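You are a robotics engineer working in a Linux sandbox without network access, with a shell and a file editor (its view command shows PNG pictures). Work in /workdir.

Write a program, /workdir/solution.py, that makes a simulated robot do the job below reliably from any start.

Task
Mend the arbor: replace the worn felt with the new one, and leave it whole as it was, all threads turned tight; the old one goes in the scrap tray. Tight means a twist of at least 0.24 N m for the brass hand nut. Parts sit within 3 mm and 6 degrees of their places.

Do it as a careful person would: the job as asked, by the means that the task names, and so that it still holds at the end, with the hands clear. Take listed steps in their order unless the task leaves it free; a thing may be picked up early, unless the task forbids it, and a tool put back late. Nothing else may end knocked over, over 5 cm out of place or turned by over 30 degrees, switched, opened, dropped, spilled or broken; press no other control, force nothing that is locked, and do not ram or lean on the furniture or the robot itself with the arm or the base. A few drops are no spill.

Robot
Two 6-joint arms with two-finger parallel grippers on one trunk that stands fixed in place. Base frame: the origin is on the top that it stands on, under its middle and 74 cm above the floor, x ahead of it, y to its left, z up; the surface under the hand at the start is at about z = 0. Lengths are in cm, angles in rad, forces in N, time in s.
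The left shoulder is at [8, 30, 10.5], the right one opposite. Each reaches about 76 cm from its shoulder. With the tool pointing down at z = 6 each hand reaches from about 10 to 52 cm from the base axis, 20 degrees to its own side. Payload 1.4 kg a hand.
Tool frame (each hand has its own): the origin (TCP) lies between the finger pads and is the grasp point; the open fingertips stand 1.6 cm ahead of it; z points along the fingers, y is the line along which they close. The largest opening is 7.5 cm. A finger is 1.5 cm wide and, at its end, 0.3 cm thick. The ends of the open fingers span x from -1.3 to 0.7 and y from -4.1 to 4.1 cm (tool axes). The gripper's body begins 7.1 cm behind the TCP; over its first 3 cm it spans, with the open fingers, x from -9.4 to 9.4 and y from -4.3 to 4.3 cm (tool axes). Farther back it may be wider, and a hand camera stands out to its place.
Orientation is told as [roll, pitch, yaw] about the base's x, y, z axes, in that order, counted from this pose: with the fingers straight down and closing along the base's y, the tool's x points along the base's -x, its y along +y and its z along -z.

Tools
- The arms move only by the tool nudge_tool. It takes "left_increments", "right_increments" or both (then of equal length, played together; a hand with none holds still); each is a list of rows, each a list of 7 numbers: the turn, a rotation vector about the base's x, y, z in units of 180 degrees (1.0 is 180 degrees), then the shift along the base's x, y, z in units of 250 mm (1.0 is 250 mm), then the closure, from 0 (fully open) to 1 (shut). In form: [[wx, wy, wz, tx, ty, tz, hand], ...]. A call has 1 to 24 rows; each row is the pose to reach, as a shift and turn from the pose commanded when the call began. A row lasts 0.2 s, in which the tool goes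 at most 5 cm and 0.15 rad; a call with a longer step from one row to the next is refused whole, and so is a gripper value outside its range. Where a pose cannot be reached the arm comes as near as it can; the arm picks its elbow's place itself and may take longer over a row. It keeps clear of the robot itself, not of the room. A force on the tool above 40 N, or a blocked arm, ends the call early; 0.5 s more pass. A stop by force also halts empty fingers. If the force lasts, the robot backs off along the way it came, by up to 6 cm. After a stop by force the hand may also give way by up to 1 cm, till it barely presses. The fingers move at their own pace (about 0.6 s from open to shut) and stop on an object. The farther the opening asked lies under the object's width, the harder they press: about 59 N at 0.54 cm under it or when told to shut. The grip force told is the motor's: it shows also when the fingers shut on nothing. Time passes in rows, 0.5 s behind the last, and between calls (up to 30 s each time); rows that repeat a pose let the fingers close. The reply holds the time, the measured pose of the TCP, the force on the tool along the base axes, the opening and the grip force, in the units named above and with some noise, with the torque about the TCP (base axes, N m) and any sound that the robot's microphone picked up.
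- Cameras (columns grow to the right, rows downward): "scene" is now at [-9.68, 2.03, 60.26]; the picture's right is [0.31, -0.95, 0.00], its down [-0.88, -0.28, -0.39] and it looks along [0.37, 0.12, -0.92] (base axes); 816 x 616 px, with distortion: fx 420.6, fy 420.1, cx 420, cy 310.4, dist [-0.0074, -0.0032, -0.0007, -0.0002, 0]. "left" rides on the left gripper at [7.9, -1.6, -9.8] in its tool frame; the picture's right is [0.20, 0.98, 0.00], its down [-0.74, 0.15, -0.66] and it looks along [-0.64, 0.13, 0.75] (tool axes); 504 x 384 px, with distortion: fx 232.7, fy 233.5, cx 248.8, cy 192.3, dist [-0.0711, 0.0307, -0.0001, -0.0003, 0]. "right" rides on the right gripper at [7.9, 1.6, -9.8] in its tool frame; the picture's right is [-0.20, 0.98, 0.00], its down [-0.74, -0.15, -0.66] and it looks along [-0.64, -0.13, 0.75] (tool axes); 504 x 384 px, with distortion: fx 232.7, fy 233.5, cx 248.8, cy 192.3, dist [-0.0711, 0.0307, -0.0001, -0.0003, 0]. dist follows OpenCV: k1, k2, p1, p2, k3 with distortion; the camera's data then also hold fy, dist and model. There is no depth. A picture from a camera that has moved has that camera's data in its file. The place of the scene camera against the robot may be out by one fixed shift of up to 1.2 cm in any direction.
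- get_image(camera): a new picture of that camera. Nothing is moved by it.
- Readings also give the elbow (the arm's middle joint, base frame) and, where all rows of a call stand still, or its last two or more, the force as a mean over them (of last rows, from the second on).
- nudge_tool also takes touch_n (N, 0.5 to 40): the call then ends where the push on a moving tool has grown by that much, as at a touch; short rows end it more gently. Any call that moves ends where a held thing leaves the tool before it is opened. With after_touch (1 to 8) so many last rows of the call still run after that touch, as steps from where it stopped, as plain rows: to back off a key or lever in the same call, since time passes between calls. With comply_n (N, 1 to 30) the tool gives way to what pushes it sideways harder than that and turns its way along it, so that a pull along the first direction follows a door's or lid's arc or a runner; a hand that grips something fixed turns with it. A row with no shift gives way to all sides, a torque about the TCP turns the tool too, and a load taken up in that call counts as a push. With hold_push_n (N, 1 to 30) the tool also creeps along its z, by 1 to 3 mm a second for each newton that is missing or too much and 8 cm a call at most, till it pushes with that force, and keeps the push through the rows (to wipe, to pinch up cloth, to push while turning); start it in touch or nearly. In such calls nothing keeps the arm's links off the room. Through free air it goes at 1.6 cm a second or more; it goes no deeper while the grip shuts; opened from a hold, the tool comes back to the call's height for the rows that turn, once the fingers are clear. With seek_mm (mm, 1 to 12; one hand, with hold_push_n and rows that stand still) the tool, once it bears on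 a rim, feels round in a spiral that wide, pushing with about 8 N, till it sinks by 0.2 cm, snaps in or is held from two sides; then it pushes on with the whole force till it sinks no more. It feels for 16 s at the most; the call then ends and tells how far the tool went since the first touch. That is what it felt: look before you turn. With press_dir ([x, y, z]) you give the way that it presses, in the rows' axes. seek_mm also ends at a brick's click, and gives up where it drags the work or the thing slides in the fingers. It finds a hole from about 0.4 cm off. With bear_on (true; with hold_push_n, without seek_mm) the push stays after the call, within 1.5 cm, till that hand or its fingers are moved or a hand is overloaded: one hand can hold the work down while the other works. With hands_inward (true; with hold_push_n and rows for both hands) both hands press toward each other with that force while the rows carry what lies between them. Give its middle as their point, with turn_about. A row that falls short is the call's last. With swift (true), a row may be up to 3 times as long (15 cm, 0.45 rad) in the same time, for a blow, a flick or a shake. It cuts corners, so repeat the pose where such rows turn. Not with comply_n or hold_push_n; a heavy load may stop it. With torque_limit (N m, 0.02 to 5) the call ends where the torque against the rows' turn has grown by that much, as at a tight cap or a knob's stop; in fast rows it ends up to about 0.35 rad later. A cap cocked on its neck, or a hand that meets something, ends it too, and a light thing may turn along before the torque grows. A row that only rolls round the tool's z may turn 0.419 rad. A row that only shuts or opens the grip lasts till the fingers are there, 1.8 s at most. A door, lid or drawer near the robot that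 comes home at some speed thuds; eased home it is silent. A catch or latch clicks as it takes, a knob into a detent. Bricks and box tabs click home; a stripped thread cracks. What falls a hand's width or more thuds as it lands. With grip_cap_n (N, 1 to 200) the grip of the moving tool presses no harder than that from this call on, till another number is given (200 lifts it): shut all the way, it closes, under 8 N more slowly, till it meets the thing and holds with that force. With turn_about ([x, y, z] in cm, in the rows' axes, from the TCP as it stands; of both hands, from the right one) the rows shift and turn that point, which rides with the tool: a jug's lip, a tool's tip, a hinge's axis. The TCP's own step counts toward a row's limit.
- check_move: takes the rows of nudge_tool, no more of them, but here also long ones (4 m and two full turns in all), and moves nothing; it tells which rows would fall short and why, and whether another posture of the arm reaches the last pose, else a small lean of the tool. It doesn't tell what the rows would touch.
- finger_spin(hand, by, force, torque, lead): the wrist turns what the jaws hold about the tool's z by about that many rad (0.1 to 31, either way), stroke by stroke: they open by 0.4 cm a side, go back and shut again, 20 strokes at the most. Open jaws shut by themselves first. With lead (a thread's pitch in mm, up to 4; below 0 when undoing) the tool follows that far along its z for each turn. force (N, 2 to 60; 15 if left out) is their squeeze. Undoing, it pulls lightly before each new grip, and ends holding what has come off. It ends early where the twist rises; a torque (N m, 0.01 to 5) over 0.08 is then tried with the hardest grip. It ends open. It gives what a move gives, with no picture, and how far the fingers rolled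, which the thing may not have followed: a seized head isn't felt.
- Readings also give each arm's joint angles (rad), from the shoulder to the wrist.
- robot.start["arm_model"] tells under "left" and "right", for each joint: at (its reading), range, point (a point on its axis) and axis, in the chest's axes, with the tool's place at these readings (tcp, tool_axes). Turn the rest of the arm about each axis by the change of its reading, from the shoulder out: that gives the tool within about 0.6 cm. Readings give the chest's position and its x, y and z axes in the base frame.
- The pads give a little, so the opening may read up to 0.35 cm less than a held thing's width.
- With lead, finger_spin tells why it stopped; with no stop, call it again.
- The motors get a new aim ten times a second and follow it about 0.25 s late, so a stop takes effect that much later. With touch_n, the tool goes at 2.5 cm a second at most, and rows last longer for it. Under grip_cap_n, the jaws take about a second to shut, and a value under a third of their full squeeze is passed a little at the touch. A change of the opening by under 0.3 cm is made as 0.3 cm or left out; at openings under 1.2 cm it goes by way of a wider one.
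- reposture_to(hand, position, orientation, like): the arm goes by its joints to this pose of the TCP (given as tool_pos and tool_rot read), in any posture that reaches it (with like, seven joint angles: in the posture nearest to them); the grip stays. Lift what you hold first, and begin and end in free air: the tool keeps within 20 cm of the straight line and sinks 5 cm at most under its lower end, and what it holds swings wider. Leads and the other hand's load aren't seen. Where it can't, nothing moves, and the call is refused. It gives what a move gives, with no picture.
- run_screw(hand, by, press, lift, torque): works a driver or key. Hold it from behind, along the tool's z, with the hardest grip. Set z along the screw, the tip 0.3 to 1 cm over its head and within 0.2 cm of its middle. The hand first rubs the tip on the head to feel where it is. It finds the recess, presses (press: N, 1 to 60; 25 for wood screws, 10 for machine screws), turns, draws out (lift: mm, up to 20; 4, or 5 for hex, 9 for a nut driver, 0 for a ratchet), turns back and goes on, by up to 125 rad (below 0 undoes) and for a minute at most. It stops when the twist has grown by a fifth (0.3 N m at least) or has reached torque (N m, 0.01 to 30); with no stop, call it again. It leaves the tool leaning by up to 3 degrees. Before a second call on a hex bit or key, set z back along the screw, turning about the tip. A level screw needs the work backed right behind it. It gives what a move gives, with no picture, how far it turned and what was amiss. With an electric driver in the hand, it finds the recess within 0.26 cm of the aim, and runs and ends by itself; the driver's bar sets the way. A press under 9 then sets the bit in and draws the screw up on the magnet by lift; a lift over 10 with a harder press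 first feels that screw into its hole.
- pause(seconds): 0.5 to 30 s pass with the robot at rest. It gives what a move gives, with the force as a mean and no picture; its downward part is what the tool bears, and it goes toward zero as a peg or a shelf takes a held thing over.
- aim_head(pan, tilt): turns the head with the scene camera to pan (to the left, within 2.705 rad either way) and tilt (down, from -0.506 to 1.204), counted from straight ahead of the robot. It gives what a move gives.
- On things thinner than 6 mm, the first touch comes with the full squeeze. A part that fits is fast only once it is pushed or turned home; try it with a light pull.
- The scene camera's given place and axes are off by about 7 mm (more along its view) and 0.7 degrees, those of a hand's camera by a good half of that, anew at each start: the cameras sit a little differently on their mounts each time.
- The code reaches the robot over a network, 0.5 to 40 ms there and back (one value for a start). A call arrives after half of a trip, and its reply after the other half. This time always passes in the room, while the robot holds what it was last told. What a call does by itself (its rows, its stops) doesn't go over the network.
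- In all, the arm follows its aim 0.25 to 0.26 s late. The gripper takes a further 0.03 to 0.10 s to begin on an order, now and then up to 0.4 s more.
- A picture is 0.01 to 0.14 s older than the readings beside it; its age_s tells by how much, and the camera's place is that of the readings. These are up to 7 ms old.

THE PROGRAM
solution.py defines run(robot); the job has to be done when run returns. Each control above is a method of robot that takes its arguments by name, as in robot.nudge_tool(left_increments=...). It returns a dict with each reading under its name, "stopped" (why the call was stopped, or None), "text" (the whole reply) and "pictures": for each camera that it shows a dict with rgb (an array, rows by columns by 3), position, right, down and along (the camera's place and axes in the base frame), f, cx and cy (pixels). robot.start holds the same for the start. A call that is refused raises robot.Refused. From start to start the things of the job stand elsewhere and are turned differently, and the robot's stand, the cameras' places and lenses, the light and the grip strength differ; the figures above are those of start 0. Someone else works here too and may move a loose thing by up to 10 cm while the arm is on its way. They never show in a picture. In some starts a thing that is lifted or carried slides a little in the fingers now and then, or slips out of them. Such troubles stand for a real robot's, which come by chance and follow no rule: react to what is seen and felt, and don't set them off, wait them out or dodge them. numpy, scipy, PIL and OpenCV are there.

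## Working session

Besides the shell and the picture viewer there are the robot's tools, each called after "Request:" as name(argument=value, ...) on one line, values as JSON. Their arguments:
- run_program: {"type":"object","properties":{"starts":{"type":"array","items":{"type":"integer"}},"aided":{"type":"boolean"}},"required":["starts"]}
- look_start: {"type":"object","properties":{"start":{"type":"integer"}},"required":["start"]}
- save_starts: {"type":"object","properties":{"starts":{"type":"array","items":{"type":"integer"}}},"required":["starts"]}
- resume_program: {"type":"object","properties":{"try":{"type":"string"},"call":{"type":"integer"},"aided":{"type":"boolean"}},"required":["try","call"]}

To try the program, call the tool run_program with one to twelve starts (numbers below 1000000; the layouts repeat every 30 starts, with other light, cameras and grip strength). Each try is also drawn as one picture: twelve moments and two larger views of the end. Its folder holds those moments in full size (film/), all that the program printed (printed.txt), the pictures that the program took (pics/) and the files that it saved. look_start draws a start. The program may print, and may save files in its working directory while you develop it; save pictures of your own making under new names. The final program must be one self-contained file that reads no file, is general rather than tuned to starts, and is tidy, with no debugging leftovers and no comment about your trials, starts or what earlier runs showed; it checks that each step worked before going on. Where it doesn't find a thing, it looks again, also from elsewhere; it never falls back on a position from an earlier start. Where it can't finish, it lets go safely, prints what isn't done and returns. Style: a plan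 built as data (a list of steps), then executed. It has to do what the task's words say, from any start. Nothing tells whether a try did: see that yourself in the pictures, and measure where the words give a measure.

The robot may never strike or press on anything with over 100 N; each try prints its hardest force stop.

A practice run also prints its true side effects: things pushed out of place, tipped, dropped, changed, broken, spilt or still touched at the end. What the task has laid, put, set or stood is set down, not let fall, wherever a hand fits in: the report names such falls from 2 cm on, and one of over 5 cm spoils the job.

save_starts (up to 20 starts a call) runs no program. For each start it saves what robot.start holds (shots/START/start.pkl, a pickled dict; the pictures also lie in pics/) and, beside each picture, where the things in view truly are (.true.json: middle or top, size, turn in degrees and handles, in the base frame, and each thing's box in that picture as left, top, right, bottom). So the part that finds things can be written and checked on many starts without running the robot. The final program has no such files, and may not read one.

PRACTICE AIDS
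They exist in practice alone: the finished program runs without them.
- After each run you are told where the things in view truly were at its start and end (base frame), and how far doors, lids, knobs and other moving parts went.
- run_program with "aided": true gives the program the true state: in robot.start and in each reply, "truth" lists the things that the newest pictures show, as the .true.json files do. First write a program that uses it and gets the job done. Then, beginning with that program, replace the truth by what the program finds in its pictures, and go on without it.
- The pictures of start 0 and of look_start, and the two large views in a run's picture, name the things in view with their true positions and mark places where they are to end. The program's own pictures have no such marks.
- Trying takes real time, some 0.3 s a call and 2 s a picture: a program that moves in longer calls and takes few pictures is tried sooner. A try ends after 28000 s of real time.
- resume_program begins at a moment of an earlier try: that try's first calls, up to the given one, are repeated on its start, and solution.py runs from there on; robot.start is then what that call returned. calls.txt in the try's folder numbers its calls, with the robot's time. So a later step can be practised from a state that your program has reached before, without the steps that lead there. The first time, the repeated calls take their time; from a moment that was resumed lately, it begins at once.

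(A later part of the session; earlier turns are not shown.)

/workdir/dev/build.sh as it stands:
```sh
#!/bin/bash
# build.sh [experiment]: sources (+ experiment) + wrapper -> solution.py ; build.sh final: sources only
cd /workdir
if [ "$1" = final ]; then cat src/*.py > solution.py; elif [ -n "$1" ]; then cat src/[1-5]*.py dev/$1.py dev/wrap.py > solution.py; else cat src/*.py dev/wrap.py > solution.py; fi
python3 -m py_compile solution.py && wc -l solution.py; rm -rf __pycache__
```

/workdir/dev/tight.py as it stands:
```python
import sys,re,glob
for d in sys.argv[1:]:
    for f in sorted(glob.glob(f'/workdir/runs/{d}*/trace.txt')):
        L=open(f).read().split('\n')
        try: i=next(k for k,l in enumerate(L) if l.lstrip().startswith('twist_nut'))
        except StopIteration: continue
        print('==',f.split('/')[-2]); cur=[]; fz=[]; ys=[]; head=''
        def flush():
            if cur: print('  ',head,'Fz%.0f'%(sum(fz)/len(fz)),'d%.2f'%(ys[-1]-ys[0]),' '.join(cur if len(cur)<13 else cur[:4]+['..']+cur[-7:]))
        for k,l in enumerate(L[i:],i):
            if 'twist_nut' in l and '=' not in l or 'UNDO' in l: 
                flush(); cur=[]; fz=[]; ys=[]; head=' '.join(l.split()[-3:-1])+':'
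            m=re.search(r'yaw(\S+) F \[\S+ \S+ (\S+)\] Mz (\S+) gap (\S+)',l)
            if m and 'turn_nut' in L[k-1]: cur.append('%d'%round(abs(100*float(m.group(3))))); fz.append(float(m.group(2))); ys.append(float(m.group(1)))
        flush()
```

```bash
cd /workdir; python3 dev/tight.py 035; grep -n -A32 'UNDO' runs/035_start19/trace.txt | cut -c1-200
```

```text
== 035_start11
   0.60 0.16: Fz1 d-0.60 6 13 9 11 .. 6 9 11 5 10 9 5
   0.60 0.16: Fz0 d-0.13 38 41 9 24 13 45 61
   0.68 0.00: Fz-0 d-0.01 10 27 48 69
   -0.42 0.00: Fz0 d0.07 10 9 21 23 32 42 48
   UNDO: Fz1 d0.09 24 32 51 58 71 74 81 97 54
== 035_start12
   0.60 0.16: Fz1 d-0.59 4 5 13 2 .. 25 5 0 4 11 13 8
   0.60 0.16: Fz2 d-0.59 7 9 3 7 .. 2 7 23 10 12 11 13
   0.60 0.16: Fz1 d-0.58 5 17 17 26 .. 29 48 55 46 55 55 42
   0.60 0.16: Fz3 d-0.43 10 25 13 10 .. 32 41 50 42 43 44 65
   0.68 0.00: Fz-0 d-0.10 4 31 30 33 26 17 26
   0.60 0.16: Fz0 d-0.04 14 37 40 55 75
   0.68 0.00: Fz1 d-0.01 28 30 40 61 79
   -0.42 0.00: Fz0 d0.01 11 37 52
   UNDO: Fz1 d0.12 22 42 54 71 75 84 87 101 87 86 84
== 035_start15
   0.60 0.16: Fz1 d-0.07 41 25 20 43 44 63
   0.68 0.00: Fz0 d-0.01 20 38 62 59 103
   -0.42 0.00: Fz1 d0.03 2 1 21 29 50
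   UNDO: Fz1 d0.12 28 40 41 33 40 54 49 30
== 035_start16
   0.60 0.16: Fz0 d-0.11 18 10 40 11 50 61
   0.68 0.00: Fz0 d-0.01 14 38 60 65 79
   -0.42 0.00: Fz-0 d0.03 18 22 35 50
   UNDO: Fz1 d0.04 12 32 52 62 76 88 64
== 035_start18
   0.60 0.16: Fz1 d-0.16 6 6 4 26 33 41 57 53 67
   0.68 0.00: Fz1 d-0.09 7 25 40 42 64 18 34 60 73
   -0.42 0.00: Fz2 d0.01 15 26 30 49
   UNDO: Fz1 d0.06 14 41 46 56 70 68 53
== 035_start19
   0.60 0.16: Fz1 d-0.07 20 10 18 71
   0.68 0.00: Fz1 d-0.05 28 39 9 25 50 51 79
   -0.42 0.00: Fz2 d0.08 10 19 18 29 24 19
   0.60 0.16: Fz1 d-0.34 19 8 1 31 28 17 4 9 16 8 45 61
   0.68 0.00: Fz1 d-0.05 25 52 10 44 47 67 81
   -0.42 0.00: Fz2 d0.04 12 25 32 38 50
   UNDO: Fz2 d0.15 10 12 22 24 18 15 24 8
== 035_start20
   0.60 0.16: Fz1 d-0.60 11 5 9 8 .. 44 8 11 21 27 27 24
   0.60 0.16: Fz1 d-0.59 6 7 11 10 .. 13 8 10 12 9 1 14
   0.60 0.16: Fz1 d-0.60 5 24 24 32 .. 22 8 19 9 39 31 22
   0.60 0.16: Fz1 d-0.01 33 46 70
   0.68 0.00: Fz-0 d-0.01 8 11 50 57 71
   -0.42 0.00: Fz-0 d0.01 19 20 43
   UNDO: Fz0 d0.10 14 20 12 28 46 66 76 100 89 110 90
== 035_start21
   0.60 0.16: Fz1 d-0.58 5 7 11 11 .. 14 8 10 8 10 8 5
   0.60 0.16: Fz2 d-0.01 35 49 60 70
   0.68 0.00: Fz1 d-0.11 19 35 54 58 11 11
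   0.60 0.16: Fz1 d-0.06 37 42 15 48 72
   0.68 0.00: Fz1 d-0.01 27 32 43 53 78
   -0.42 0.00: Fz1 d0.09 10 30 21 13 24 23
   0.60 0.16: Fz0 d-0.01 25 41 54 87
   0.68 0.00: Fz1 d-0.01 19 28 49 66 80
   -0.42 0.00: Fz1 d0.03 6 23 30 46
   UNDO: Fz1 d0.07 17 34 50 58 83 88 89 101 85
219:UNDO TEST
220-regrip_nut 0.90 200
221-  #115 t150 n1 d [0. 0. 0.] w0.00 -> [18.74  6.99 17.69] yaw-0.126 F [-1.9, 0.2, -0.1] Mz -0.01 gap 7.5
222- travel (19.11,5.60,17.10,0.90)
223-   #116 t151 n1 d [-0.08  0.03 -0.33] w-0.00 -> [18.66  6.98 17.34] yaw-0.126 F [0.7, -0.1, 0.7] Mz -0.02 gap 7.5
224-   #117 pic left
225-   arbor [-0.04 -0.06 -0.02] tilt[0.1 0.1] [(0.9, 150)] tool [19.06  5.56 17.12]
226-  gauge 13.92 (1.0, 64) of 3
227-  #118 t152 n4 d [-0.16  0.06 -3.06] w-0.00 -> [18.52  7.09 14.36] yaw-0.125 F [1.1, -1.3, 1.4] Mz -0.02 gap 7.5
228-   #119 pic left
229-   arbor [-0.03 -0.09  0.  ] tilt[0.1 0.1] [(0.87, 151)] tool [18.98  5.67 14.12]
230-  gauge 13.94 (0.91, 64) of 3
231-   #120 t154 n1 d [0. 0. 0.] w0.00 -> [18.51  6.98 14.48] yaw-0.140 F [0.1, 0.6, 0.4] Mz -0.14 gap 3.44
232-turn_nut 0.02
233-  #121 t155 n1 d [ 0.01 -0.01  0.01] w0.02 -> [18.56  6.99 14.45] yaw-0.136 F [1.2, -0.7, 1.3] Mz -0.1 gap 3.44
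234-turn_nut 0.02
235-  #122 t156 n1 d [ 0.01 -0.01  0.01] w0.02 -> [18.6   7.04 14.45] yaw-0.119 F [-2.0, 0.6, -0.8] Mz -0.12 gap 3.44
236-turn_nut 0.02
237-  #123 t156 n1 d [ 0.01 -0.01  0.01] w0.02 -> [18.61  7.03 14.46] yaw-0.089 F [2.9, -2.2, 3.7] Mz -0.22 gap 3.44
238-turn_nut 0.02
239-  #124 t157 n1 d [ 0.01 -0.01  0.01] w0.02 -> [18.6   7.04 14.46] yaw-0.088 F [-0.4, 1.0, 2.1] Mz -0.24 gap 3.44
240-turn_nut 0.02
241-  #125 t158 n1 d [ 0.01 -0.01  0.01] w0.02 -> [18.6   7.02 14.45] yaw-0.073 F [0.4, -0.2, 2.8] Mz -0.18 gap 3.44
242-turn_nut 0.02
243-  #126 t158 n1 d [ 0.01 -0.    0.01] w0.02 -> [18.6   7.01 14.47] yaw-0.030 F [3.9, -5.8, 4.8] Mz -0.15 gap 3.44
244-turn_nut 0.02
245-  #127 t159 n1 d [ 0.01 -0.    0.01] w0.02 -> [18.6   7.02 14.47] yaw-0.009 F [-0.2, -2.6, -0.5] Mz -0.24 gap 3.44
246-turn_nut 0.02
247-  #128 t160 n1 d [ 0.01 -0.    0.01] w0.02 -> [18.61  7.02 14.47] yaw0.012 F [0.8, -1.7, 1.2] Mz -0.08 gap 3.44
248-  #129 t161 n1 d [0. 0. 0.] w0.00 -> [18.61  7.   14.47] yaw0.016 F [1.3, -1.9, 2.7] Mz -0.09 gap 4.94
249-withdraw
250-  #130 t162 n1 d [0. 0. 0.] w0.00 -> [18.62  6.96 14.45] yaw0.024 F [0.5, -1.1, 2.0] Mz -0.02 gap 7.5
251-  #131 t163 n4 d [ 0.02 -0.02  3.15] w0.00 -> [18.52  7.12 17.31] yaw0.033 F [-1.4, 0.4, -1.3] Mz -0.01 gap 7.5
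```

```bash
cd /workdir; dev/build.sh
```

```text
1433 solution.py
```

Request:
run_program(starts=[2,5,6,11,12,13,14,15,16,17,18,19], aided=true)

```text
start 2: the program ran to its end; ended at 319 s after 213 calls; force stops 0; side effects: none; picture: runs/036_start2/film.png
truly, at the start (base frame, cm): new felt middle [25.6, 18.8, 1.3], turned -44.0 degrees; steel flange middle [19.0, 7.0, 11.5], turned -90.0 degrees; brass hand nut middle [19.0, 7.0, 12.9], turned -90.0 degrees; worn felt middle [19.0, 7.0, 9.7], turned -90.0 degrees; tray top [15.0, -10.0, 0.4], turned -90.0 degrees; gauge holder middle [23.0, 50.0, 2.4], turned -90.0 degrees; black clamp knob middle [9.0, 45.0, 1.1], turned 90.0 degrees; leaflet middle [45.6, 4.5, 13.3], turned -90.0 degrees; blue gauge arm middle [10.4, 53.0, 1.2], turned -86.0 degrees; scrap tray middle [15.0, -10.0, 1.5], turned -90.0 degrees; leaflet middle [41.9, 68.0, 13.3], turned -90.0 degrees; granite gauge stand middle [18.0, 68.0, 9.1], turned -90.0 degrees
truly, at the end (base frame, cm): new felt middle [19.0, 7.0, 9.7], turned -85.0 degrees; steel flange middle [29.8, -0.5, 0.6], turned -149.0 degrees; brass hand nut middle [15.4, 20.5, 1.0], turned -110.0 degrees; worn felt middle [15.2, -10.1, 1.7], turned -106.0 degrees; tray top [15.0, -10.0, 0.4], turned -90.0 degrees; leaflet middle [45.6, 4.5, 13.3], turned -90.0 degrees; scrap tray middle [15.0, -10.0, 1.5], turned -90.0 degrees
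take off the flange and lay it aside: the steel flange is not where it should be
put the flange back: the steel flange is not where it should be
put the flange back: the steel flange is not where it should be
put the flange back: the steel flange is not where it should be
put the flange back: the steel flange is not where it should be
put the flange back: the steel flange is not where it should be
put the flange back: the steel flange is not where it should be
Not done: put the flange back; screw the nut down; tighten the nut; take the hand away
calls 214 real 659 cpu 19 troubles ['TROUBLE in set_down the steel flange is not where it should be []', 'TROUBLE in steer the steel flange is not where it should be []', 'TROUBLE in steer the steel flange is not where it should be []', 'TROUBLE in steer the steel flange is not where it should be []', 'TROUBLE in steer the steel flange is not where it should be []', 'TROUBLE in steer the steel flange is not where it should be []']

start 5: the program ran to its end; ended at 342 s after 219 calls; force stops 0; side effects: none; picture: runs/036_start5/film.png
truly, at the start (base frame, cm): new felt middle [24.2, 28.2, 1.3], turned 32.0 degrees; steel flange middle [19.0, 7.0, 11.5], turned -90.0 degrees; brass hand nut middle [19.0, 7.0, 12.9], turned -90.0 degrees; worn felt middle [19.0, 7.0, 9.7], turned -90.0 degrees; tray top [15.0, -10.0, 0.4], turned -90.0 degrees; gauge holder middle [23.0, 50.0, 2.4], turned -90.0 degrees; leaflet middle [40.3, 3.7, 13.3], turned -93.0 degrees; black clamp knob middle [9.0, 45.0, 1.1], turned 90.0 degrees; blue gauge arm middle [10.4, 53.0, 1.2], turned -86.0 degrees; scrap tray middle [15.0, -10.0, 1.5], turned -90.0 degrees; leaflet middle [41.9, 68.0, 13.3], turned -90.0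 degrees; granite gauge stand middle [18.0, 68.0, 9.1], turned -90.0 degrees
truly, at the end (base frame, cm): new felt middle [19.0, 7.0, 9.7], turned -70.0 degrees; steel flange middle [6.6, 13.5, 0.6], turned 149.0 degrees; brass hand nut middle [17.4, 19.6, 1.0], turned 96.0 degrees; worn felt middle [15.2, -10.0, 1.7], turned -131.0 degrees; tray top [15.0, -10.0, 0.4], turned -90.0 degrees; scrap tray middle [15.0, -10.0, 1.5], turned -90.0 degrees; black clamp knob middle [9.0, 45.0, 1.1], turned 90.0 degrees; leaflet middle [40.3, 3.7, 13.3], turned -93.0 degrees; blue gauge arm middle [10.4, 53.0, 1.2], turned -86.0 degrees
put the flange back: the steel flange is not where it should be
put the flange back: the steel flange is not where it should be
put the flange back: the steel flange is not where it should be
put the flange back: the steel flange is not where it should be
put the flange back: the steel flange is not where it should be
put the flange back: the steel flange is not where it should be
Not done: put the flange back; screw the nut down; tighten the nut; take the hand away
calls 220 real 667 cpu 16 troubles ['TROUBLE in steer the steel flange is not where it should be [(0.73, 121), (0.56, 120)]', 'TROUBLE in steer the steel flange is not where it should be [(0.71, 121), (0.52, 120)]', 'TROUBLE in steer the steel flange is not where it should be [(0.7, 121), (0.52, 120)]', 'TROUBLE in steer the steel flange is not where it should be [(0.69, 121), (0.5, 120)]', 'TROUBLE in steer the steel flange is not where it should be [(0.72, 121), (0.47, 120)]', 'TROUBLE in steer the steel flange is not where it should be [(0.68, 121), (0.54, 120)]']

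start 6: the program ran to its end; ended at 607 s after 387 calls; force stops 0; side effects: none; picture: runs/036_start6/film.png
truly, at the start (base frame, cm): new felt middle [26.2, 25.4, 1.3], turned -79.0 degrees; steel flange middle [19.0, 7.0, 11.5], turned -90.0 degrees; brass hand nut middle [19.0, 7.0, 12.9], turned -90.0 degrees; worn felt middle [19.0, 7.0, 9.7], turned -90.0 degrees; tray top [15.0, -10.0, 0.4], turned -90.0 degrees; gauge holder middle [23.0, 50.0, 2.4], turned -90.0 degrees; black clamp knob middle [9.0, 45.0, 1.1], turned 90.0 degrees; leaflet middle [45.1, 4.1, 13.3], turned -86.0 degrees; blue gauge arm middle [10.4, 53.0, 1.2], turned -86.0 degrees; scrap tray middle [15.0, -10.0, 1.5], turned -90.0 degrees; leaflet middle [41.9, 68.0, 13.3], turned -90.0 degrees; granite gauge stand middle [18.0, 68.0, 9.1], turned -90.0 degrees
truly, at the end (base frame, cm): new felt middle [19.0, 7.0, 9.6], turned -71.0 degrees; steel flange middle [19.0, 7.0, 11.4], turned -90.0 degrees; brass hand nut middle [19.0, 7.0, 12.9], turned -168.0 degrees; worn felt middle [15.0, -9.8, 1.7], turned -129.0 degrees; tray top [15.0, -10.0, 0.4], turned -90.0 degrees; scrap tray middle [15.0, -10.0, 1.5], turned -90.0 degrees; leaflet middle [45.1, 4.1, 13.3], turned -86.0 degrees; black clamp knob middle [9.0, 45.0, 1.1], turned 90.0 degrees
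The arbor is mended.
undo -1.07 -0.89 9 Fz -1 nut -168.0 twists 5
calls 388 real 1234 cpu 19 troubles []

start 11: the program ran to its end; ended at 668 s after 440 calls; force stops 0; side effects: none; picture: runs/036_start11/film.png
truly, at the start (base frame, cm): new felt middle [18.7, 18.3, 1.3], turned 60.0 degrees; steel flange middle [19.0, 7.0, 11.5], turned -90.0 degrees; brass hand nut middle [19.0, 7.0, 12.9], turned -90.0 degrees; worn felt middle [19.0, 7.0, 9.7], turned -90.0 degrees; tray top [15.0, -10.0, 0.4], turned -90.0 degrees; leaflet middle [45.0, 14.6, 13.3], turned -82.0 degrees; gauge holder middle [23.0, 50.0, 2.4], turned -90.0 degrees; black clamp knob middle [9.0, 45.0, 1.1], turned 90.0 degrees; blue gauge arm middle [10.4, 53.0, 1.2], turned -86.0 degrees; scrap tray middle [15.0, -10.0, 1.5], turned -90.0 degrees; leaflet middle [41.9, 68.0, 13.3], turned -90.0 degrees; granite gauge stand middle [18.0, 68.0, 9.1], turned -90.0 degrees
truly, at the end (base frame, cm): new felt middle [19.0, 7.0, 9.6], turned -46.0 degrees; steel flange middle [19.0, 7.0, 11.4], turned -76.0 degrees; brass hand nut middle [19.0, 7.0, 12.9], turned 175.0 degrees; worn felt middle [15.1, -9.8, 1.7], turned -131.0 degrees; tray top [15.0, -10.0, 0.4], turned -90.0 degrees; scrap tray middle [15.0, -10.0, 1.5], turned -90.0 degrees; leaflet middle [45.0, 14.6, 13.3], turned -82.0 degrees; black clamp knob middle [9.0, 45.0, 1.1], turned 90.0 degrees
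The arbor is mended.
undo -0.35 -0.11 5 Fz 3 nut 175.0 twists 8
calls 441 real 1384 cpu 19 troubles []

start 12: the program ran to its end; ended at 597 s after 388 calls; force stops 0; side effects: none; picture: runs/036_start12/film.png
truly, at the start (base frame, cm): new felt middle [26.2, -0.5, 1.3], turned -84.0 degrees; steel flange middle [19.0, 7.0, 11.5], turned -90.0 degrees; brass hand nut middle [19.0, 7.0, 12.9], turned -90.0 degrees; worn felt middle [19.0, 7.0, 9.7], turned -90.0 degrees; tray top [15.0, -10.0, 0.4], turned -90.0 degrees; gauge holder middle [23.0, 50.0, 2.4], turned -90.0 degrees; leaflet middle [45.6, 6.7, 13.3], turned -94.0 degrees; black clamp knob middle [9.0, 45.0, 1.1], turned 90.0 degrees; blue gauge arm middle [10.4, 53.0, 1.2], turned -86.0 degrees; scrap tray middle [15.0, -10.0, 1.5], turned -90.0 degrees; leaflet middle [41.9, 68.0, 13.3], turned -90.0 degrees; granite gauge stand middle [18.0, 68.0, 9.1], turned -90.0 degrees
truly, at the end (base frame, cm): new felt middle [19.0, 7.0, 9.6], turned -143.0 degrees; steel flange middle [19.0, 7.0, 11.4], turned 124.0 degrees; brass hand nut middle [19.0, 7.0, 12.9], turned 163.0 degrees; worn felt middle [16.0, -9.7, 1.7], turned -111.0 degrees; tray top [15.0, -10.0, 0.4], turned -90.0 degrees; scrap tray middle [15.0, -10.0, 1.5], turned -90.0 degrees; leaflet middle [45.6, 6.7, 13.3], turned -94.0 degrees; black clamp knob middle [9.0, 45.0, 1.1], turned 90.0 degrees
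The arbor is mended.
undo -1.13 -0.81 9 Fz -0 nut 163.0 twists 4
calls 389 real 1153 cpu 19 troubles []

start 13: the program ran to its end; ended at 248 s after 152 calls; force stops 0; side effects: none; picture: runs/036_start13/film.png
truly, at the start (base frame, cm): new felt middle [10.9, 8.8, 1.3], turned 133.0 degrees; steel flange middle [19.0, 7.0, 11.5], turned -90.0 degrees; brass hand nut middle [19.0, 7.0, 12.9], turned -90.0 degrees; worn felt middle [19.0, 7.0, 9.7], turned -90.0 degrees; tray top [15.0, -10.0, 0.4], turned -90.0 degrees; gauge holder middle [23.0, 50.0, 2.4], turned -90.0 degrees; black clamp knob middle [9.0, 45.0, 1.1], turned 90.0 degrees; leaflet middle [40.4, 2.6, 13.3], turned -96.0 degrees; blue gauge arm middle [10.4, 53.0, 1.2], turned -86.0 degrees; scrap tray middle [15.0, -10.0, 1.5], turned -90.0 degrees; leaflet middle [41.9, 68.0, 13.3], turned -90.0 degrees
truly, at the end (base frame, cm): new felt middle [10.9, 8.8, 1.3], turned 133.0 degrees; steel flange middle [2.5, 16.4, 0.6], turned 159.0 degrees; worn felt middle [15.2, -10.1, 1.7], turned -107.0 degrees; tray top [15.0, -10.0, 0.4], turned -90.0 degrees; scrap tray middle [15.0, -10.0, 1.5], turned -90.0 degrees; leaflet middle [40.4, 2.6, 13.3], turned -96.0 degrees
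put the new felt on the spindle: the hand cannot get down there
put the new felt on the spindle: the hand cannot get down there
put the new felt on the spindle: the hand cannot get down there
put the new felt on the spindle: the hand cannot get down there
put the new felt on the spindle: the hand cannot get down there
put the new felt on the spindle: the hand cannot get down there
Not done: put the new felt on the spindle; put the flange back; screw the nut down; tighten the nut; take the hand away
calls 153 real 532 cpu 12 troubles ['TROUBLE in pick_up the hand cannot get down there []', 'TROUBLE in pick_up the hand cannot get down there []', 'TROUBLE in pick_up the hand cannot get down there []', 'TROUBLE in pick_up the hand cannot get down there []', 'TROUBLE in pick_up the hand cannot get down there []', 'TROUBLE in pick_up the hand cannot get down there []']

start 14: the program ran to its end; ended at 646 s after 429 calls; force stops 0; side effects: none; picture: runs/036_start14/film.png
truly, at the start (base frame, cm): new felt middle [9.5, 15.0, 1.3], turned -42.0 degrees; steel flange middle [19.0, 7.0, 11.5], turned -90.0 degrees; brass hand nut middle [19.0, 7.0, 12.9], turned -90.0 degrees; worn felt middle [19.0, 7.0, 9.7], turned -90.0 degrees; tray top [15.0, -10.0, 0.4], turned -90.0 degrees; leaflet middle [37.5, 4.6, 13.3], turned -78.0 degrees; dial gauge middle [23.0, 50.0, 6.2], turned -90.0 degrees; gauge holder middle [23.0, 50.0, 2.4], turned -90.0 degrees; scrap tray middle [15.0, -10.0, 1.5], turned -90.0 degrees; black clamp knob middle [9.0, 45.0, 1.1], turned 90.0 degrees; leaflet middle [41.9, 68.0, 13.3], turned -90.0 degrees; blue gauge arm middle [10.4, 53.0, 1.2], turned -86.0 degrees
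truly, at the end (base frame, cm): new felt middle [19.0, 7.0, 9.6], turned 16.0 degrees; steel flange middle [19.0, 7.0, 11.4], turned -95.0 degrees; brass hand nut middle [19.0, 7.0, 12.9], turned -141.0 degrees; worn felt middle [15.0, -9.8, 1.7], turned -130.0 degrees; tray top [15.0, -10.0, 0.4], turned -90.0 degrees; leaflet middle [37.5, 3.0, 13.3], turned -78.0 degrees; scrap tray middle [15.0, -10.0, 1.5], turned -90.0 degrees; black clamp knob middle [9.0, 45.0, 1.1], turned 90.0 degrees
The arbor is mended.
undo -1.0 -0.14 12 Fz 1 nut -143.0 twists 6
calls 430 real 1256 cpu 19 troubles []

start 15: the program ran to its end; ended at 614 s after 383 calls; force stops 0; side effects: none; picture: runs/036_start15/film.png
truly, at the start (base frame, cm): new felt middle [24.6, 24.1, 1.3], turned 174.0 degrees; steel flange middle [19.0, 7.0, 11.5], turned -90.0 degrees; brass hand nut middle [19.0, 7.0, 12.9], turned -90.0 degrees; worn felt middle [19.0, 7.0, 9.7], turned -90.0 degrees; tray top [15.0, -10.0, 0.4], turned -90.0 degrees; leaflet middle [45.0, 10.8, 13.3], turned -98.0 degrees; gauge holder middle [23.0, 50.0, 2.4], turned -90.0 degrees; black clamp knob middle [9.0, 45.0, 1.1], turned 90.0 degrees; blue gauge arm middle [10.4, 53.0, 1.2], turned -86.0 degrees; scrap tray middle [15.0, -10.0, 1.5], turned -90.0 degrees; leaflet middle [41.9, 68.0, 13.3], turned -90.0 degrees; granite gauge stand middle [18.0, 68.0, 9.1], turned -90.0 degrees
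truly, at the end (base frame, cm): new felt middle [19.0, 7.0, 9.6], turned 130.0 degrees; steel flange middle [19.0, 7.0, 11.4], turned -98.0 degrees; brass hand nut middle [19.0, 7.0, 12.9], turned -132.0 degrees; worn felt middle [15.4, -10.4, 1.7], turned -107.0 degrees; tray top [15.0, -10.0, 0.4], turned -90.0 degrees; scrap tray middle [15.0, -10.0, 1.5], turned -90.0 degrees; leaflet middle [45.0, 10.8, 13.3], turned -98.0 degrees; black clamp knob middle [9.0, 45.0, 1.1], turned 90.0 degrees
The arbor is mended.
undo -0.26 -0.11 12 Fz 1 nut -132.0 twists 6
calls 384 real 1221 cpu 19 troubles []

start 16: the program ran to its end; ended at 639 s after 384 calls; force stops 0; side effects: none; picture: runs/036_start16/film.png
truly, at the start (base frame, cm): new felt middle [20.2, 22.0, 1.3], turned 122.0 degrees; steel flange middle [19.0, 7.0, 11.5], turned -90.0 degrees; brass hand nut middle [19.0, 7.0, 12.9], turned -90.0 degrees; worn felt middle [19.0, 7.0, 9.7], turned -90.0 degrees; tray top [15.0, -10.0, 0.4], turned -90.0 degrees; leaflet middle [45.4, 15.7, 13.3], turned -72.0 degrees; dial gauge middle [23.0, 50.0, 6.2], turned -90.0 degrees; gauge holder middle [23.0, 50.0, 2.4], turned -90.0 degrees; black clamp knob middle [9.0, 45.0, 1.1], turned 90.0 degrees; blue gauge arm middle [10.4, 53.0, 1.2], turned -86.0 degrees; scrap tray middle [15.0, -10.0, 1.5], turned -90.0 degrees; leaflet middle [41.9, 68.0, 13.3], turned -90.0 degrees; granite gauge stand middle [18.0, 68.0, 9.1], turned -90.0 degrees
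truly, at the end (base frame, cm): new felt middle [19.0, 7.0, 9.6], turned 46.0 degrees; steel flange middle [19.0, 7.0, 11.4], turned 125.0 degrees; brass hand nut middle [19.0, 7.0, 12.9], turned 52.0 degrees; worn felt middle [14.9, -10.3, 1.7], turned -107.0 degrees; tray top [15.0, -10.0, 0.4], turned -90.0 degrees; scrap tray middle [15.0, -10.0, 1.5], turned -90.0 degrees; leaflet middle [45.4, 15.7, 13.3], turned -72.0 degrees; black clamp knob middle [9.0, 45.0, 1.1], turned 90.0 degrees
The arbor is mended.
undo -0.58 -0.37 6 Fz 0 nut 52.0 twists 4
calls 385 real 1185 cpu 19 troubles []

start 17: the program ran to its end; ended at 266 s after 154 calls; force stops 0; side effects: none; picture: runs/036_start17/film.png
truly, at the start (base frame, cm): new felt middle [22.9, 29.7, 1.3], turned 160.0 degrees; steel flange middle [19.0, 7.0, 11.5], turned -90.0 degrees; brass hand nut middle [19.0, 7.0, 12.9], turned -90.0 degrees; worn felt middle [19.0, 7.0, 9.7], turned -90.0 degrees; tray top [15.0, -10.0, 0.4], turned -90.0 degrees; dial gauge middle [23.0, 50.0, 6.2], turned -90.0 degrees; leaflet middle [37.7, -2.5, 13.3], turned -80.0 degrees; gauge holder middle [23.0, 50.0, 2.4], turned -90.0 degrees; scrap tray middle [15.0, -10.0, 1.5], turned -90.0 degrees; black clamp knob middle [9.0, 45.0, 1.1], turned 90.0 degrees; leaflet middle [41.9, 68.0, 13.3], turned -90.0 degrees; blue gauge arm middle [10.4, 53.0, 1.2], turned -86.0 degrees
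truly, at the end (base frame, cm): new felt middle [22.9, 29.7, 1.3], turned 160.0 degrees; steel flange middle [6.5, 15.3, 0.6], turned -70.0 degrees; worn felt middle [15.1, -9.9, 1.7], turned -106.0 degrees; tray top [15.0, -10.0, 0.4], turned -90.0 degrees; scrap tray middle [15.0, -10.0, 1.5], turned -90.0 degrees; leaflet middle [37.7, -2.5, 13.3], turned -80.0 degrees
put the new felt on the spindle: there is no clear way
put the new felt on the spindle: there is no clear way
put the new felt on the spindle: there is no clear way
put the new felt on the spindle: there is no clear way
put the new felt on the spindle: there is no clear way
put the new felt on the spindle: there is no clear way
Not done: put the new felt on the spindle; put the flange back; screw the nut down; tighten the nut; take the hand away
calls 155 real 561 cpu 32 troubles ['TROUBLE in travel there is no clear way []', 'TROUBLE in travel there is no clear way []', 'TROUBLE in travel there is no clear way []', 'TROUBLE in travel there is no clear way []', 'TROUBLE in travel there is no clear way []', 'TROUBLE in travel there is no clear way []']

start 18: the program ran to its end; ended at 707 s after 493 calls; force stops 0; side effects: none; picture: runs/036_start18/film.png
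truly, at the start (base frame, cm): new felt middle [17.6, 19.5, 1.3], turned 21.0 degrees; steel flange middle [19.0, 7.0, 11.5], turned -90.0 degrees; brass hand nut middle [19.0, 7.0, 12.9], turned -90.0 degrees; worn felt middle [19.0, 7.0, 9.7], turned -90.0 degrees; tray top [15.0, -10.0, 0.4], turned -90.0 degrees; leaflet middle [43.7, 18.0, 13.3], turned -76.0 degrees; gauge holder middle [23.0, 50.0, 2.4], turned -90.0 degrees; black clamp knob middle [9.0, 45.0, 1.1], turned 90.0 degrees; scrap tray middle [15.0, -10.0, 1.5], turned -90.0 degrees; blue gauge arm middle [10.4, 53.0, 1.2], turned -86.0 degrees; leaflet middle [41.9, 68.0, 13.3], turned -90.0 degrees; granite gauge stand middle [18.0, 68.0, 9.1], turned -90.0 degrees
truly, at the end (base frame, cm): new felt middle [19.0, 7.0, 9.6], turned -66.0 degrees; steel flange middle [19.0, 7.0, 11.4], turned -92.0 degrees; brass hand nut middle [19.0, 7.0, 12.9], turned 165.0 degrees; worn felt middle [15.0, -10.2, 1.7], turned -132.0 degrees; tray top [15.0, -10.0, 0.4], turned -90.0 degrees; scrap tray middle [15.0, -10.0, 1.5], turned -90.0 degrees; leaflet middle [43.7, 18.0, 13.3], turned -76.0 degrees; black clamp knob middle [9.0, 45.0, 1.1], turned 90.0 degrees
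The arbor is mended.
undo -1.03 -0.78 10 Fz 2 nut 165.0 twists 9
calls 494 real 1396 cpu 21 troubles []

start 19: the program ran to its end; ended at 254 s after 155 calls; force stops 0; side effects: none; picture: runs/036_start19/film.png
truly, at the start (base frame, cm): new felt middle [2.6, 10.6, 1.3], turned -62.0 degrees; steel flange middle [19.0, 7.0, 11.5], turned -90.0 degrees; brass hand nut middle [19.0, 7.0, 12.9], turned -90.0 degrees; worn felt middle [19.0, 7.0, 9.7], turned -90.0 degrees; tray top [15.0, -10.0, 0.4], turned -90.0 degrees; dial gauge middle [23.0, 50.0, 6.2], turned -90.0 degrees; gauge holder middle [23.0, 50.0, 2.4], turned -90.0 degrees; leaflet middle [34.1, -0.9, 13.3], turned -88.0 degrees; scrap tray middle [15.0, -10.0, 1.5], turned -90.0 degrees; black clamp knob middle [9.0, 45.0, 1.1], turned 90.0 degrees; leaflet middle [41.9, 68.0, 13.3], turned -90.0 degrees; blue gauge arm middle [10.4, 53.0, 1.2], turned -86.0 degrees; granite gauge stand middle [18.0, 68.0, 9.1], turned -90.0 degrees
truly, at the end (base frame, cm): new felt middle [2.6, 10.6, 1.3], turned -62.0 degrees; brass hand nut middle [14.0, 21.1, 1.0], turned -110.0 degrees; worn felt middle [14.9, -9.5, 1.7], turned -106.0 degrees; tray top [15.0, -10.0, 0.4], turned -90.0 degrees; scrap tray middle [15.0, -10.0, 1.5], turned -90.0 degrees; leaflet middle [34.1, -0.9, 13.3], turned -88.0 degrees
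put the new felt on the spindle: the hand cannot get down there
put the new felt on the spindle: the hand cannot get down there
put the new felt on the spindle: the hand cannot get down there
put the new felt on the spindle: the hand cannot get down there
put the new felt on the spindle: the hand cannot get down there
put the new felt on the spindle: the hand cannot get down there
Not done: put the new felt on the spindle; put the flange back; screw the nut down; tighten the nut; take the hand away
calls 156 real 542 cpu 12 troubles ['TROUBLE in pick_up the hand cannot get down there []', 'TROUBLE in pick_up the hand cannot get down there []', 'TROUBLE in pick_up the hand cannot get down there []', 'TROUBLE in pick_up the hand cannot get down there []', 'TROUBLE in pick_up the hand cannot get down there []', 'TROUBLE in pick_up the hand cannot get down there []']
```

```bash
cd /workdir; cat src/25_find.py src/40_route.py; grep -n -B12 -A14 'TROUBLE' runs/036_start2/trace.txt | head -90 | cut -c1-190
```

```text
Looks = namedtuple('Looks', 'colour inside outside outline yaws step least')
BENCH = (-4., 42.), (-24., 41.)


def looks_of(part):
    face = np.vstack([circle(0, 0, 0, radius, 12) for radius in (part.hole + 0.35, part.radius - 0.3)])
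    beside = np.vstack([circle(0, 0, -part.wall / 2, part.radius + 0.5 + part.wall / 4, 20), circle(0, 0, 0, 0.15, 6)])
    return Looks(part.colour, face, beside, part_outline(part), [0.], 0.35, 0.6)


def arbor_looks(stack):
    x, y, z = PLATE
    return Looks(BLUE, rectangle(x - 0.6, y - 0.6, z, 6), rectangle(x + 1, y + 1, z / 2, 6), arbor_outline(stack),
                 np.radians(np.arange(-90, 90, 10)), 0.6, 0.55)


TRAY_LOOKS = Looks(ORANGE, rectangle(*(TRAY - [0.6, 0.6, 0]), 8, 0.5), rectangle(*(TRAY + [0.8, 0.8, 0]), 8), tray_outline,
                   np.radians(np.arange(-90, 90, 10)), 0.6, 0.55)
LEAFLET_LOOKS = Looks(PAPER, leaflet_border(-1., 10), leaflet_border(1.2, 10), lambda eye: leaflet_border(),
                      np.radians(np.arange(-60, 61, 4)), 1., 0.4)


def likely_places(view, looks, area, height=0.):
    """Level poses in this area of the bench at which the picture has the thing's colour, the best first."""
    places, likeness = grid(*area, looks.step, height), view.likeness(looks.colour)
    scores = np.zeros((len(looks.yaws), len(places)))
    for score, yaw in zip(scores, looks.yaws):
        for sign, points in ((1, looks.inside), (-1, looks.outside)):
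            score += sign * view.share(likeness, places[:, None] + upright([0, 0, 0], yaw)(points[:, :3]))
    for _ in range(4):
        turn, spot = np.unravel_index(scores.argmax(), scores.shape)
        if scores[turn, spot] > 0.3:
            yield upright(places[spot], looks.yaws[turn]), scores[turn, spot]
        scores[:, np.linalg.norm(places - places[spot], axis=1) < 2.5] = 0


def find(view, looks, area, height=0.):
    """The pose of a thing in this area of the bench, or None."""
    best, best_score = None, 0.
    for guess, score in likely_places(view, looks, area, height):
        start = view.slid(looks.outline, guess, 8)[0]
        fit = view.fit(looks.outline, guess, spread(2 * looks.step, 0.01, 0.15, 0.3), start, reaches=(5, 4, 3, 2, 2))
        if fit.support > looks.least and fit.count >= 40 and fit.support + score > best_score:
            best, best_score = fit.pose, fit.support + score
    return best


def around(place, reach):
    return tuple((middle - reach, middle + reach) for middle in place[:2])


# ---------------------------------------------------------------- keeping clear

Solid = namedtuple('Solid', 'pose half rounding')
MARGIN = 1.5
TRAVEL_HEIGHTS = 7.5, 17.2
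ROLL_LIMIT, ROLL_LEVER = 1.9, 5.


def post(place, low, high, radius):
    return Solid(upright([*place[:2], (low + high) / 2]), np.array([0, 0, (high - low) / 2]), radius)


def box(pose, middle, half):
    return Solid(pose @ upright(middle), np.array(half, float), 0.)


def distance(solid, points):
    out = np.abs(solid.pose.inverse(points)) - solid.half
    beside = np.linalg.norm(np.maximum(out[..., :2], 0), axis=-1) + np.minimum(out[..., :2].max(-1), 0)
    return np.maximum(beside - solid.rounding, out[..., 2])


def hand_shape(gap):
    """Points on the fingers, the gripper's body and the camera, in the tool frame."""
    points = []
    for z in (1.6, 0.8, 0., -1.2, -2.7, -4., -5.2):
        far = np.interp(z, [-6.4, -2.7, 1.6], [-9.4, -4.4, -0.7])
        thick = np.interp(z, [-5.4, -1.2, 1.6], [2.5, 0.75, 0.3])
        points += [[x, side * (gap / 2 + y), z] for x in np.linspace(far, 0.6, 3) for y in (0, thick) for side in (-1, 1)]
    half = max(5., gap / 2 + 2.6)
    points += [[x, y, -6.4] for x in np.linspace(-9.4, 0.8, 6) for y in np.linspace(-half, half, 7)]
    points += list(rectangle(5.1, half, -10, 5)[:, :3] - [4.3, 0, 0])
    points += [[8.8 + x, -1.8 + y, -10.8 + z] for x, y, z in product((-6, -4, -2, 0, 2), (-2, 0, 2), (-2, 2))]
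    return np.array(points)


class Router:
    """Ways for the upright hand among solids. A station is x, y, z and the tool's roll against the arm's bearing."""

    def __init__(self, hand, shape, solids):
        self.hand, self.shape, self.solids = hand, shape, solids

    def axes(self, stations):
        return rotation((self.hand.chain.bearing(stations[:, :3]) + stations[:, 3])[:, None] * UP) @ TOOL_DOWN

    def poses(self, stations):
        return [Pose(*pose) for pose in zip(stations[:, :3], self.axes(stations))]

    def station(self, pose):
        return np.r_[pose.p, wrap(heading(-pose.R[:, 0]) - self.hand.chain.bearing(pose.p))]

    def reachable(self, stations):
        return self.hand.joints_for(stations[:, :3], self.axes(stations))[1]

    def clearance(self, stations):
        points = stations[:, None, :3] + self.shape @ self.axes(stations).transpose(0, 2, 1)
        return np.min([distance(solid, points).min(1) for solid in self.solids], 0)

    @staticmethod
    def apart(a, b):
        return np.linalg.norm((a - b) * [1, 1, 1, ROLL_LEVER], axis=-1)

    def between(self, a, b, step):
        return np.linspace(a, b, 2 + int(self.apart(a, b) / step))[1:]

    def route(self, goal):
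        """Poses along a short clear way to the goal, or None. Near its ends the way may be as tight as they are."""
        ends = np.array([self.station(self.hand.tool), goal])
        tight = self.clearance(ends) - 0.2

        def passable(a, b):
            stations = self.between(a, b, 1.)
            from_ends = self.apart(stations[:, None], ends)
            needed = np.minimum(MARGIN, (tight + 0.2 * np.maximum(0, from_ends - 6)).min(1))
            return np.all(self.clearance(stations) >= needed) and np.all(self.reachable(stations) | (from_ends[:, 0] < 3))

        low, high = TRAVEL_HEIGHTS
        box_low, box_high = [*ends[:, :2].min(0) - 9, low, -ROLL_LIMIT], [*ends[:, :2].max(0) + 9, high, ROLL_LIMIT]
        above = [[*end[:2], z, end[3]] for end in ends for z in np.linspace(low, high, 7)]
        beside = [np.r_[point[:3], end[3]] for end in ends for point in circle(*end[:3], 6., 12)]
        nodes = np.vstack([above, beside, np.random.default_rng(0).uniform(box_low, box_high, (300, 4))])
        nodes = np.vstack([ends, nodes[self.reachable(nodes) & (self.clearance(nodes) >= min(MARGIN, tight.max()))]])
        cost, passed = self.apart(nodes[:, None], nodes) + 1, set()
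        for _ in range(600):
            before = dijkstra(cost, indices=1, return_predecessors=True)[1]
            if before[0] < 0:
                break
            way = [0]
            while way[-1] != 1:
                way.append(before[way[-1]])
            legs = list(zip(way, way[1:]))
            blocked = next((leg for leg in legs if leg not in passed and not passable(*nodes[list(leg)])), None)
            if blocked is None:
                return self.poses(np.vstack([self.between(nodes[a], nodes[b], 3.) for a, b in legs]))
            passed.update(legs[:legs.index(blocked)])
            cost[blocked] = cost[blocked[::-1]] = 0
        return None
189- travel [29.  -1.5  7.5 -1.2]
190-   #107 t204 n13 d [10.77 -8.1  -9.06] w-1.04 -> [29.74 -1.45  8.  ] yaw-2.176 F [-4.1, 7.6, -2.8] Mz 0.02 gap 4.1
191-come_over = [29.  -1.5  0. ]
192- #108 pic left [('steel', [29.8, -0.6, 6.2], 0)]
193-  #109 pic left
194- grasp [-0.2   0.01  0.83] tilt[ 0.2 -0. ] [(0.92, 90), (0.93, 90)]
195-set_down [29.  -1.5  0. ]
196-  #110 t206 n4 d [ 0.27 -0.07 -4.71] w0.00 -> [29.97 -1.57  3.23] yaw-2.174 F [-1.0, 0.9, 0.0] Mz 0.03 gap 4.1
197-  #111 t207 n4 d [-0.13  0.27 -1.09] w-0.00 -> [29.84 -1.38  2.38] yaw-2.180 F [1.2, -1.8, 0.4] Mz 0.02 gap 4.1
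198-   #112 t208 n1 d [0. 0. 0.] w0.00 -> [29.89 -1.38  2.35] yaw-2.178 F [1.4, -1.3, 1.0] Mz 0.02 gap 5.62
199-  #113 t209 n4 d [-0.02  0.03  5.52] w-0.00 -> [29.9  -1.16  7.4 ] yaw-2.180 F [-0.6, 0.5, -1.4] Mz -0.02 gap 5.62
200-  #114 pic left [('steel', [29.8, -0.5, 0.6], 0)]
201:  TROUBLE in set_down the steel flange is not where it should be []
202-recover .
203-  #115 t210 n1 d [0. 0. 0.] w0.00 -> [29.9  -1.21  7.45] yaw-2.180 F [-0.1, -0.1, 0.4] Mz -0.02 gap 7.49
204-  #116 t211 n1 d [-0.    0.    0.42] w-0.00 -> [29.89 -1.23  7.87] yaw-2.180 F [1.3, -1.9, 0.7] Mz 0.01 gap 7.49
205- #117 pic left
206- find STEEL None [(0.03, 33), (0.58, 33), (0.14, 85)]
207- #118 pic scene
208- find STEEL None [(0.23, 124), (0.22, 124), (0.26, 124), (0.49, 123)]
209- #119 t215 n12 d [0.   0.21 9.22] w1.20 -> [29.92 -1.08 17.15] yaw-0.988 F [3.0, -3.1, 2.2] Mz -0.06 gap 7.49
210- #120 pic left
211- find STEEL [29.27 -1.27  0.8 ] tilt[-0. -0.] [(0.77, 122)]
212-take_off worn felt
213-  #121 t216 n1 d [0. 0. 0.] w0.00 -> [29.92 -1.08 17.14] yaw-0.989 F [0.4, -1.2, 1.1] Mz -0.03 gap 7.49
214- travel (18.08,6.15,16.80,0)
215-   #122 t218 n5 d [-10.95   7.66  -0.07] w-0.16 -> [19.14  6.68 17.29] yaw-1.138 F [-1.9, 3.0, -2.6] Mz 0.1 gap 7.49
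--
281- #159 t268 n12 d [-0.08  0.01 -4.52] w-0.00 -> [19.02  6.72 10.88] yaw-1.145 F [0.0, -0.4, 1.7] Mz 0.04 gap 5.77
282-  #160 t269 n1 d [0. 0. 0.] w0.00 -> [18.98  6.75 10.85] yaw-1.143 F [0.2, 0.0, 0.9] Mz 0.04 gap 7.18
283- #161 t270 n3 d [-0.02  0.04  3.85] w0.00 -> [18.89  6.95 14.38] yaw-1.147 F [-0.7, 1.6, -2.6] Mz 0.01 gap 7.18
284-  #162 pic left [('new f', [19.0, 7.0, 9.7], 0)]
285-  arbor [-0.07 -0.01  0.02] tilt[0.2 0. ] [(0.9, 146)] tool [17.83  6.55 14.1 ]
286- gauge 10.90 (0.94, 64) of 3
287- #163 t271 n2 d [-0.01  0.03  2.69] w-0.00 -> [19.    7.01 17.33] yaw-1.145 F [-2.1, 2.4, -2.6] Mz 0.01 gap 7.18
288-pick_up steel flange
289-  #164 t272 n1 d [0. 0. 0.] w0.00 -> [18.96  6.99 17.35] yaw-1.145 F [-1.6, 1.3, -0.6] Mz -0.02 gap 7.45
290- travel [29.27 -1.27  7.5  -1.33]
291-   #166 t275 n13 d [11.01 -8.27 -9.42] w-1.16 -> [29.98 -1.35  8.05] yaw-2.306 F [1.6, -3.4, 2.0] Mz 0.06 gap 7.45
292-   #167 pic left
293:   TROUBLE in steer the steel flange is not where it should be []
294-recover .
295-  #168 t276 n1 d [0. 0. 0.] w0.00 -> [29.98 -1.33  8.04] yaw-2.304 F [0.6, -0.1, 0.4] Mz -0.01 gap 7.45
296- #169 pic left
297- find STEEL None [(0.27, 55), (0.08, 53), (0.16, 63), (0.09, 65)]
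298- #170 pic scene
299- find STEEL None [(0.5, 123), (0.26, 124), (0.22, 124), (0.31, 124)]
300- #171 t280 n12 d [-0.02  0.23  9.08] w1.32 -> [29.87 -1.15 16.9 ] yaw-0.986 F [-5.7, 7.0, -5.1] Mz -0.04 gap 7.45
301- #172 pic left
302- find STEEL [29.32 -1.23  0.76] tilt[ 0. -0.] [(0.8, 122)]
303-pick_up steel flange
304-  #173 t281 n1 d [0. 0. 0.] w0.00 -> [29.87 -1.16 16.94] yaw-0.986 F [-1.3, 1.0, -1.9] Mz 0.01 gap 7.45
305- travel [29.32 -1.23  7.5  -1.33]
306-   #175 t284 n12 d [ 0.16 -0.08 -9.01] w-1.31 -> [30.11 -1.18  7.88] yaw-2.292 F [2.5, -3.6, 2.0] Mz 0.04 gap 7.45
307-   #176 pic left
308:   TROUBLE in steer the steel flange is not where it should be []
309-recover .
310-  #177 t285 n1 d [0. 0. 0.] w0.00 -> [30.09 -1.17  7.87] yaw-2.292 F [2.3, -1.5, 0.4] Mz 0.02 gap 7.45
311- #178 pic left
312- find STEEL None [(0.23, 65), (0.07, 75), (0.13, 67), (0.15, 55)]
313- #179 pic scene
314- find STEEL None [(0.5, 123), (0.24, 124), (0.23, 124), (0.48, 118)]
315- #180 t288 n12 d [-0.02  0.23  9.25] w1.32 -> [29.95 -1.1  16.96] yaw-0.981 F [-5.1, 6.6, -5.5] Mz -0.06 gap 7.45
316- #181 pic left
317- find STEEL [29.3  -1.21  0.8 ] tilt[ 0.  -0.1] [(0.82, 122)]
318-pick_up steel flange
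319-  #182 t290 n1 d [0. 0. 0.] w0.00 -> [30.01 -1.05 17.11] yaw-0.981 F [0.0, 1.2, -0.9] Mz -0.02 gap 7.45
320- travel [29.3  -1.21  7.5  -1.33]
321-   #184 t293 n12 d [-0.   -0.17 -9.18] w-1.32 -> [30.12 -1.13  7.91] yaw-2.297 F [2.6, -3.1, 1.5] Mz 0.04 gap 7.45
322-   #185 pic left
323:   TROUBLE in steer the steel flange is not where it should be []
324-recover .
325-  #186 t294 n1 d [0. 0. 0.] w0.00 -> [30.13 -1.11  7.9 ] yaw-2.297 F [1.3, -1.7, 0.5] Mz 0.02 gap 7.45
326- #187 pic left
327- find STEEL None [(0.27, 56), (0.14, 58), (0.08, 53), (0.13, 54)]
328- #188 pic scene
329- find STEEL None [(0.24, 124), (0.24, 124), (0.49, 123), (0.28, 124)]
330- #189 t297 n12 d [-0.02  0.23  9.19] w1.32 -> [30.   -1.09 17.06] yaw-0.983 F [4.2, -6.4, 3.3] Mz -0.05 gap 7.45
331- #190 pic left
332- find STEEL [29.33 -1.22  0.82] tilt[-0. -0.] [(0.77, 122)]
333-pick_up steel flange
334-  #191 t298 n1 d [0. 0. 0.] w0.00 -> [29.99 -1.1  17.04] yaw-0.983 F [1.9, -2.2, 1.0] Mz -0.02 gap 7.45
335- travel [29.33 -1.22  7.5  -1.33]
336-   #193 t301 n12 d [ 0.04 -0.13 -9.11] w-1.32 -> [30.08 -1.05  8.  ] yaw-2.295 F [0.2, 0.0, 2.4] Mz 0.01 gap 7.45
337-   #194 pic left
338:   TROUBLE in steer the steel flange is not where it should be []
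339-recover .
340-  #195 t302 n1 d [0. 0. 0.] w0.00 -> [30.11 -1.01  8.02] yaw-2.293 F [1.3, -0.7, -0.5] Mz -0.01 gap 7.45
341- #196 pic left
342- find STEEL None [(0.28, 54), (0.16, 56), (0.17, 54), (0.31, 67)]
```

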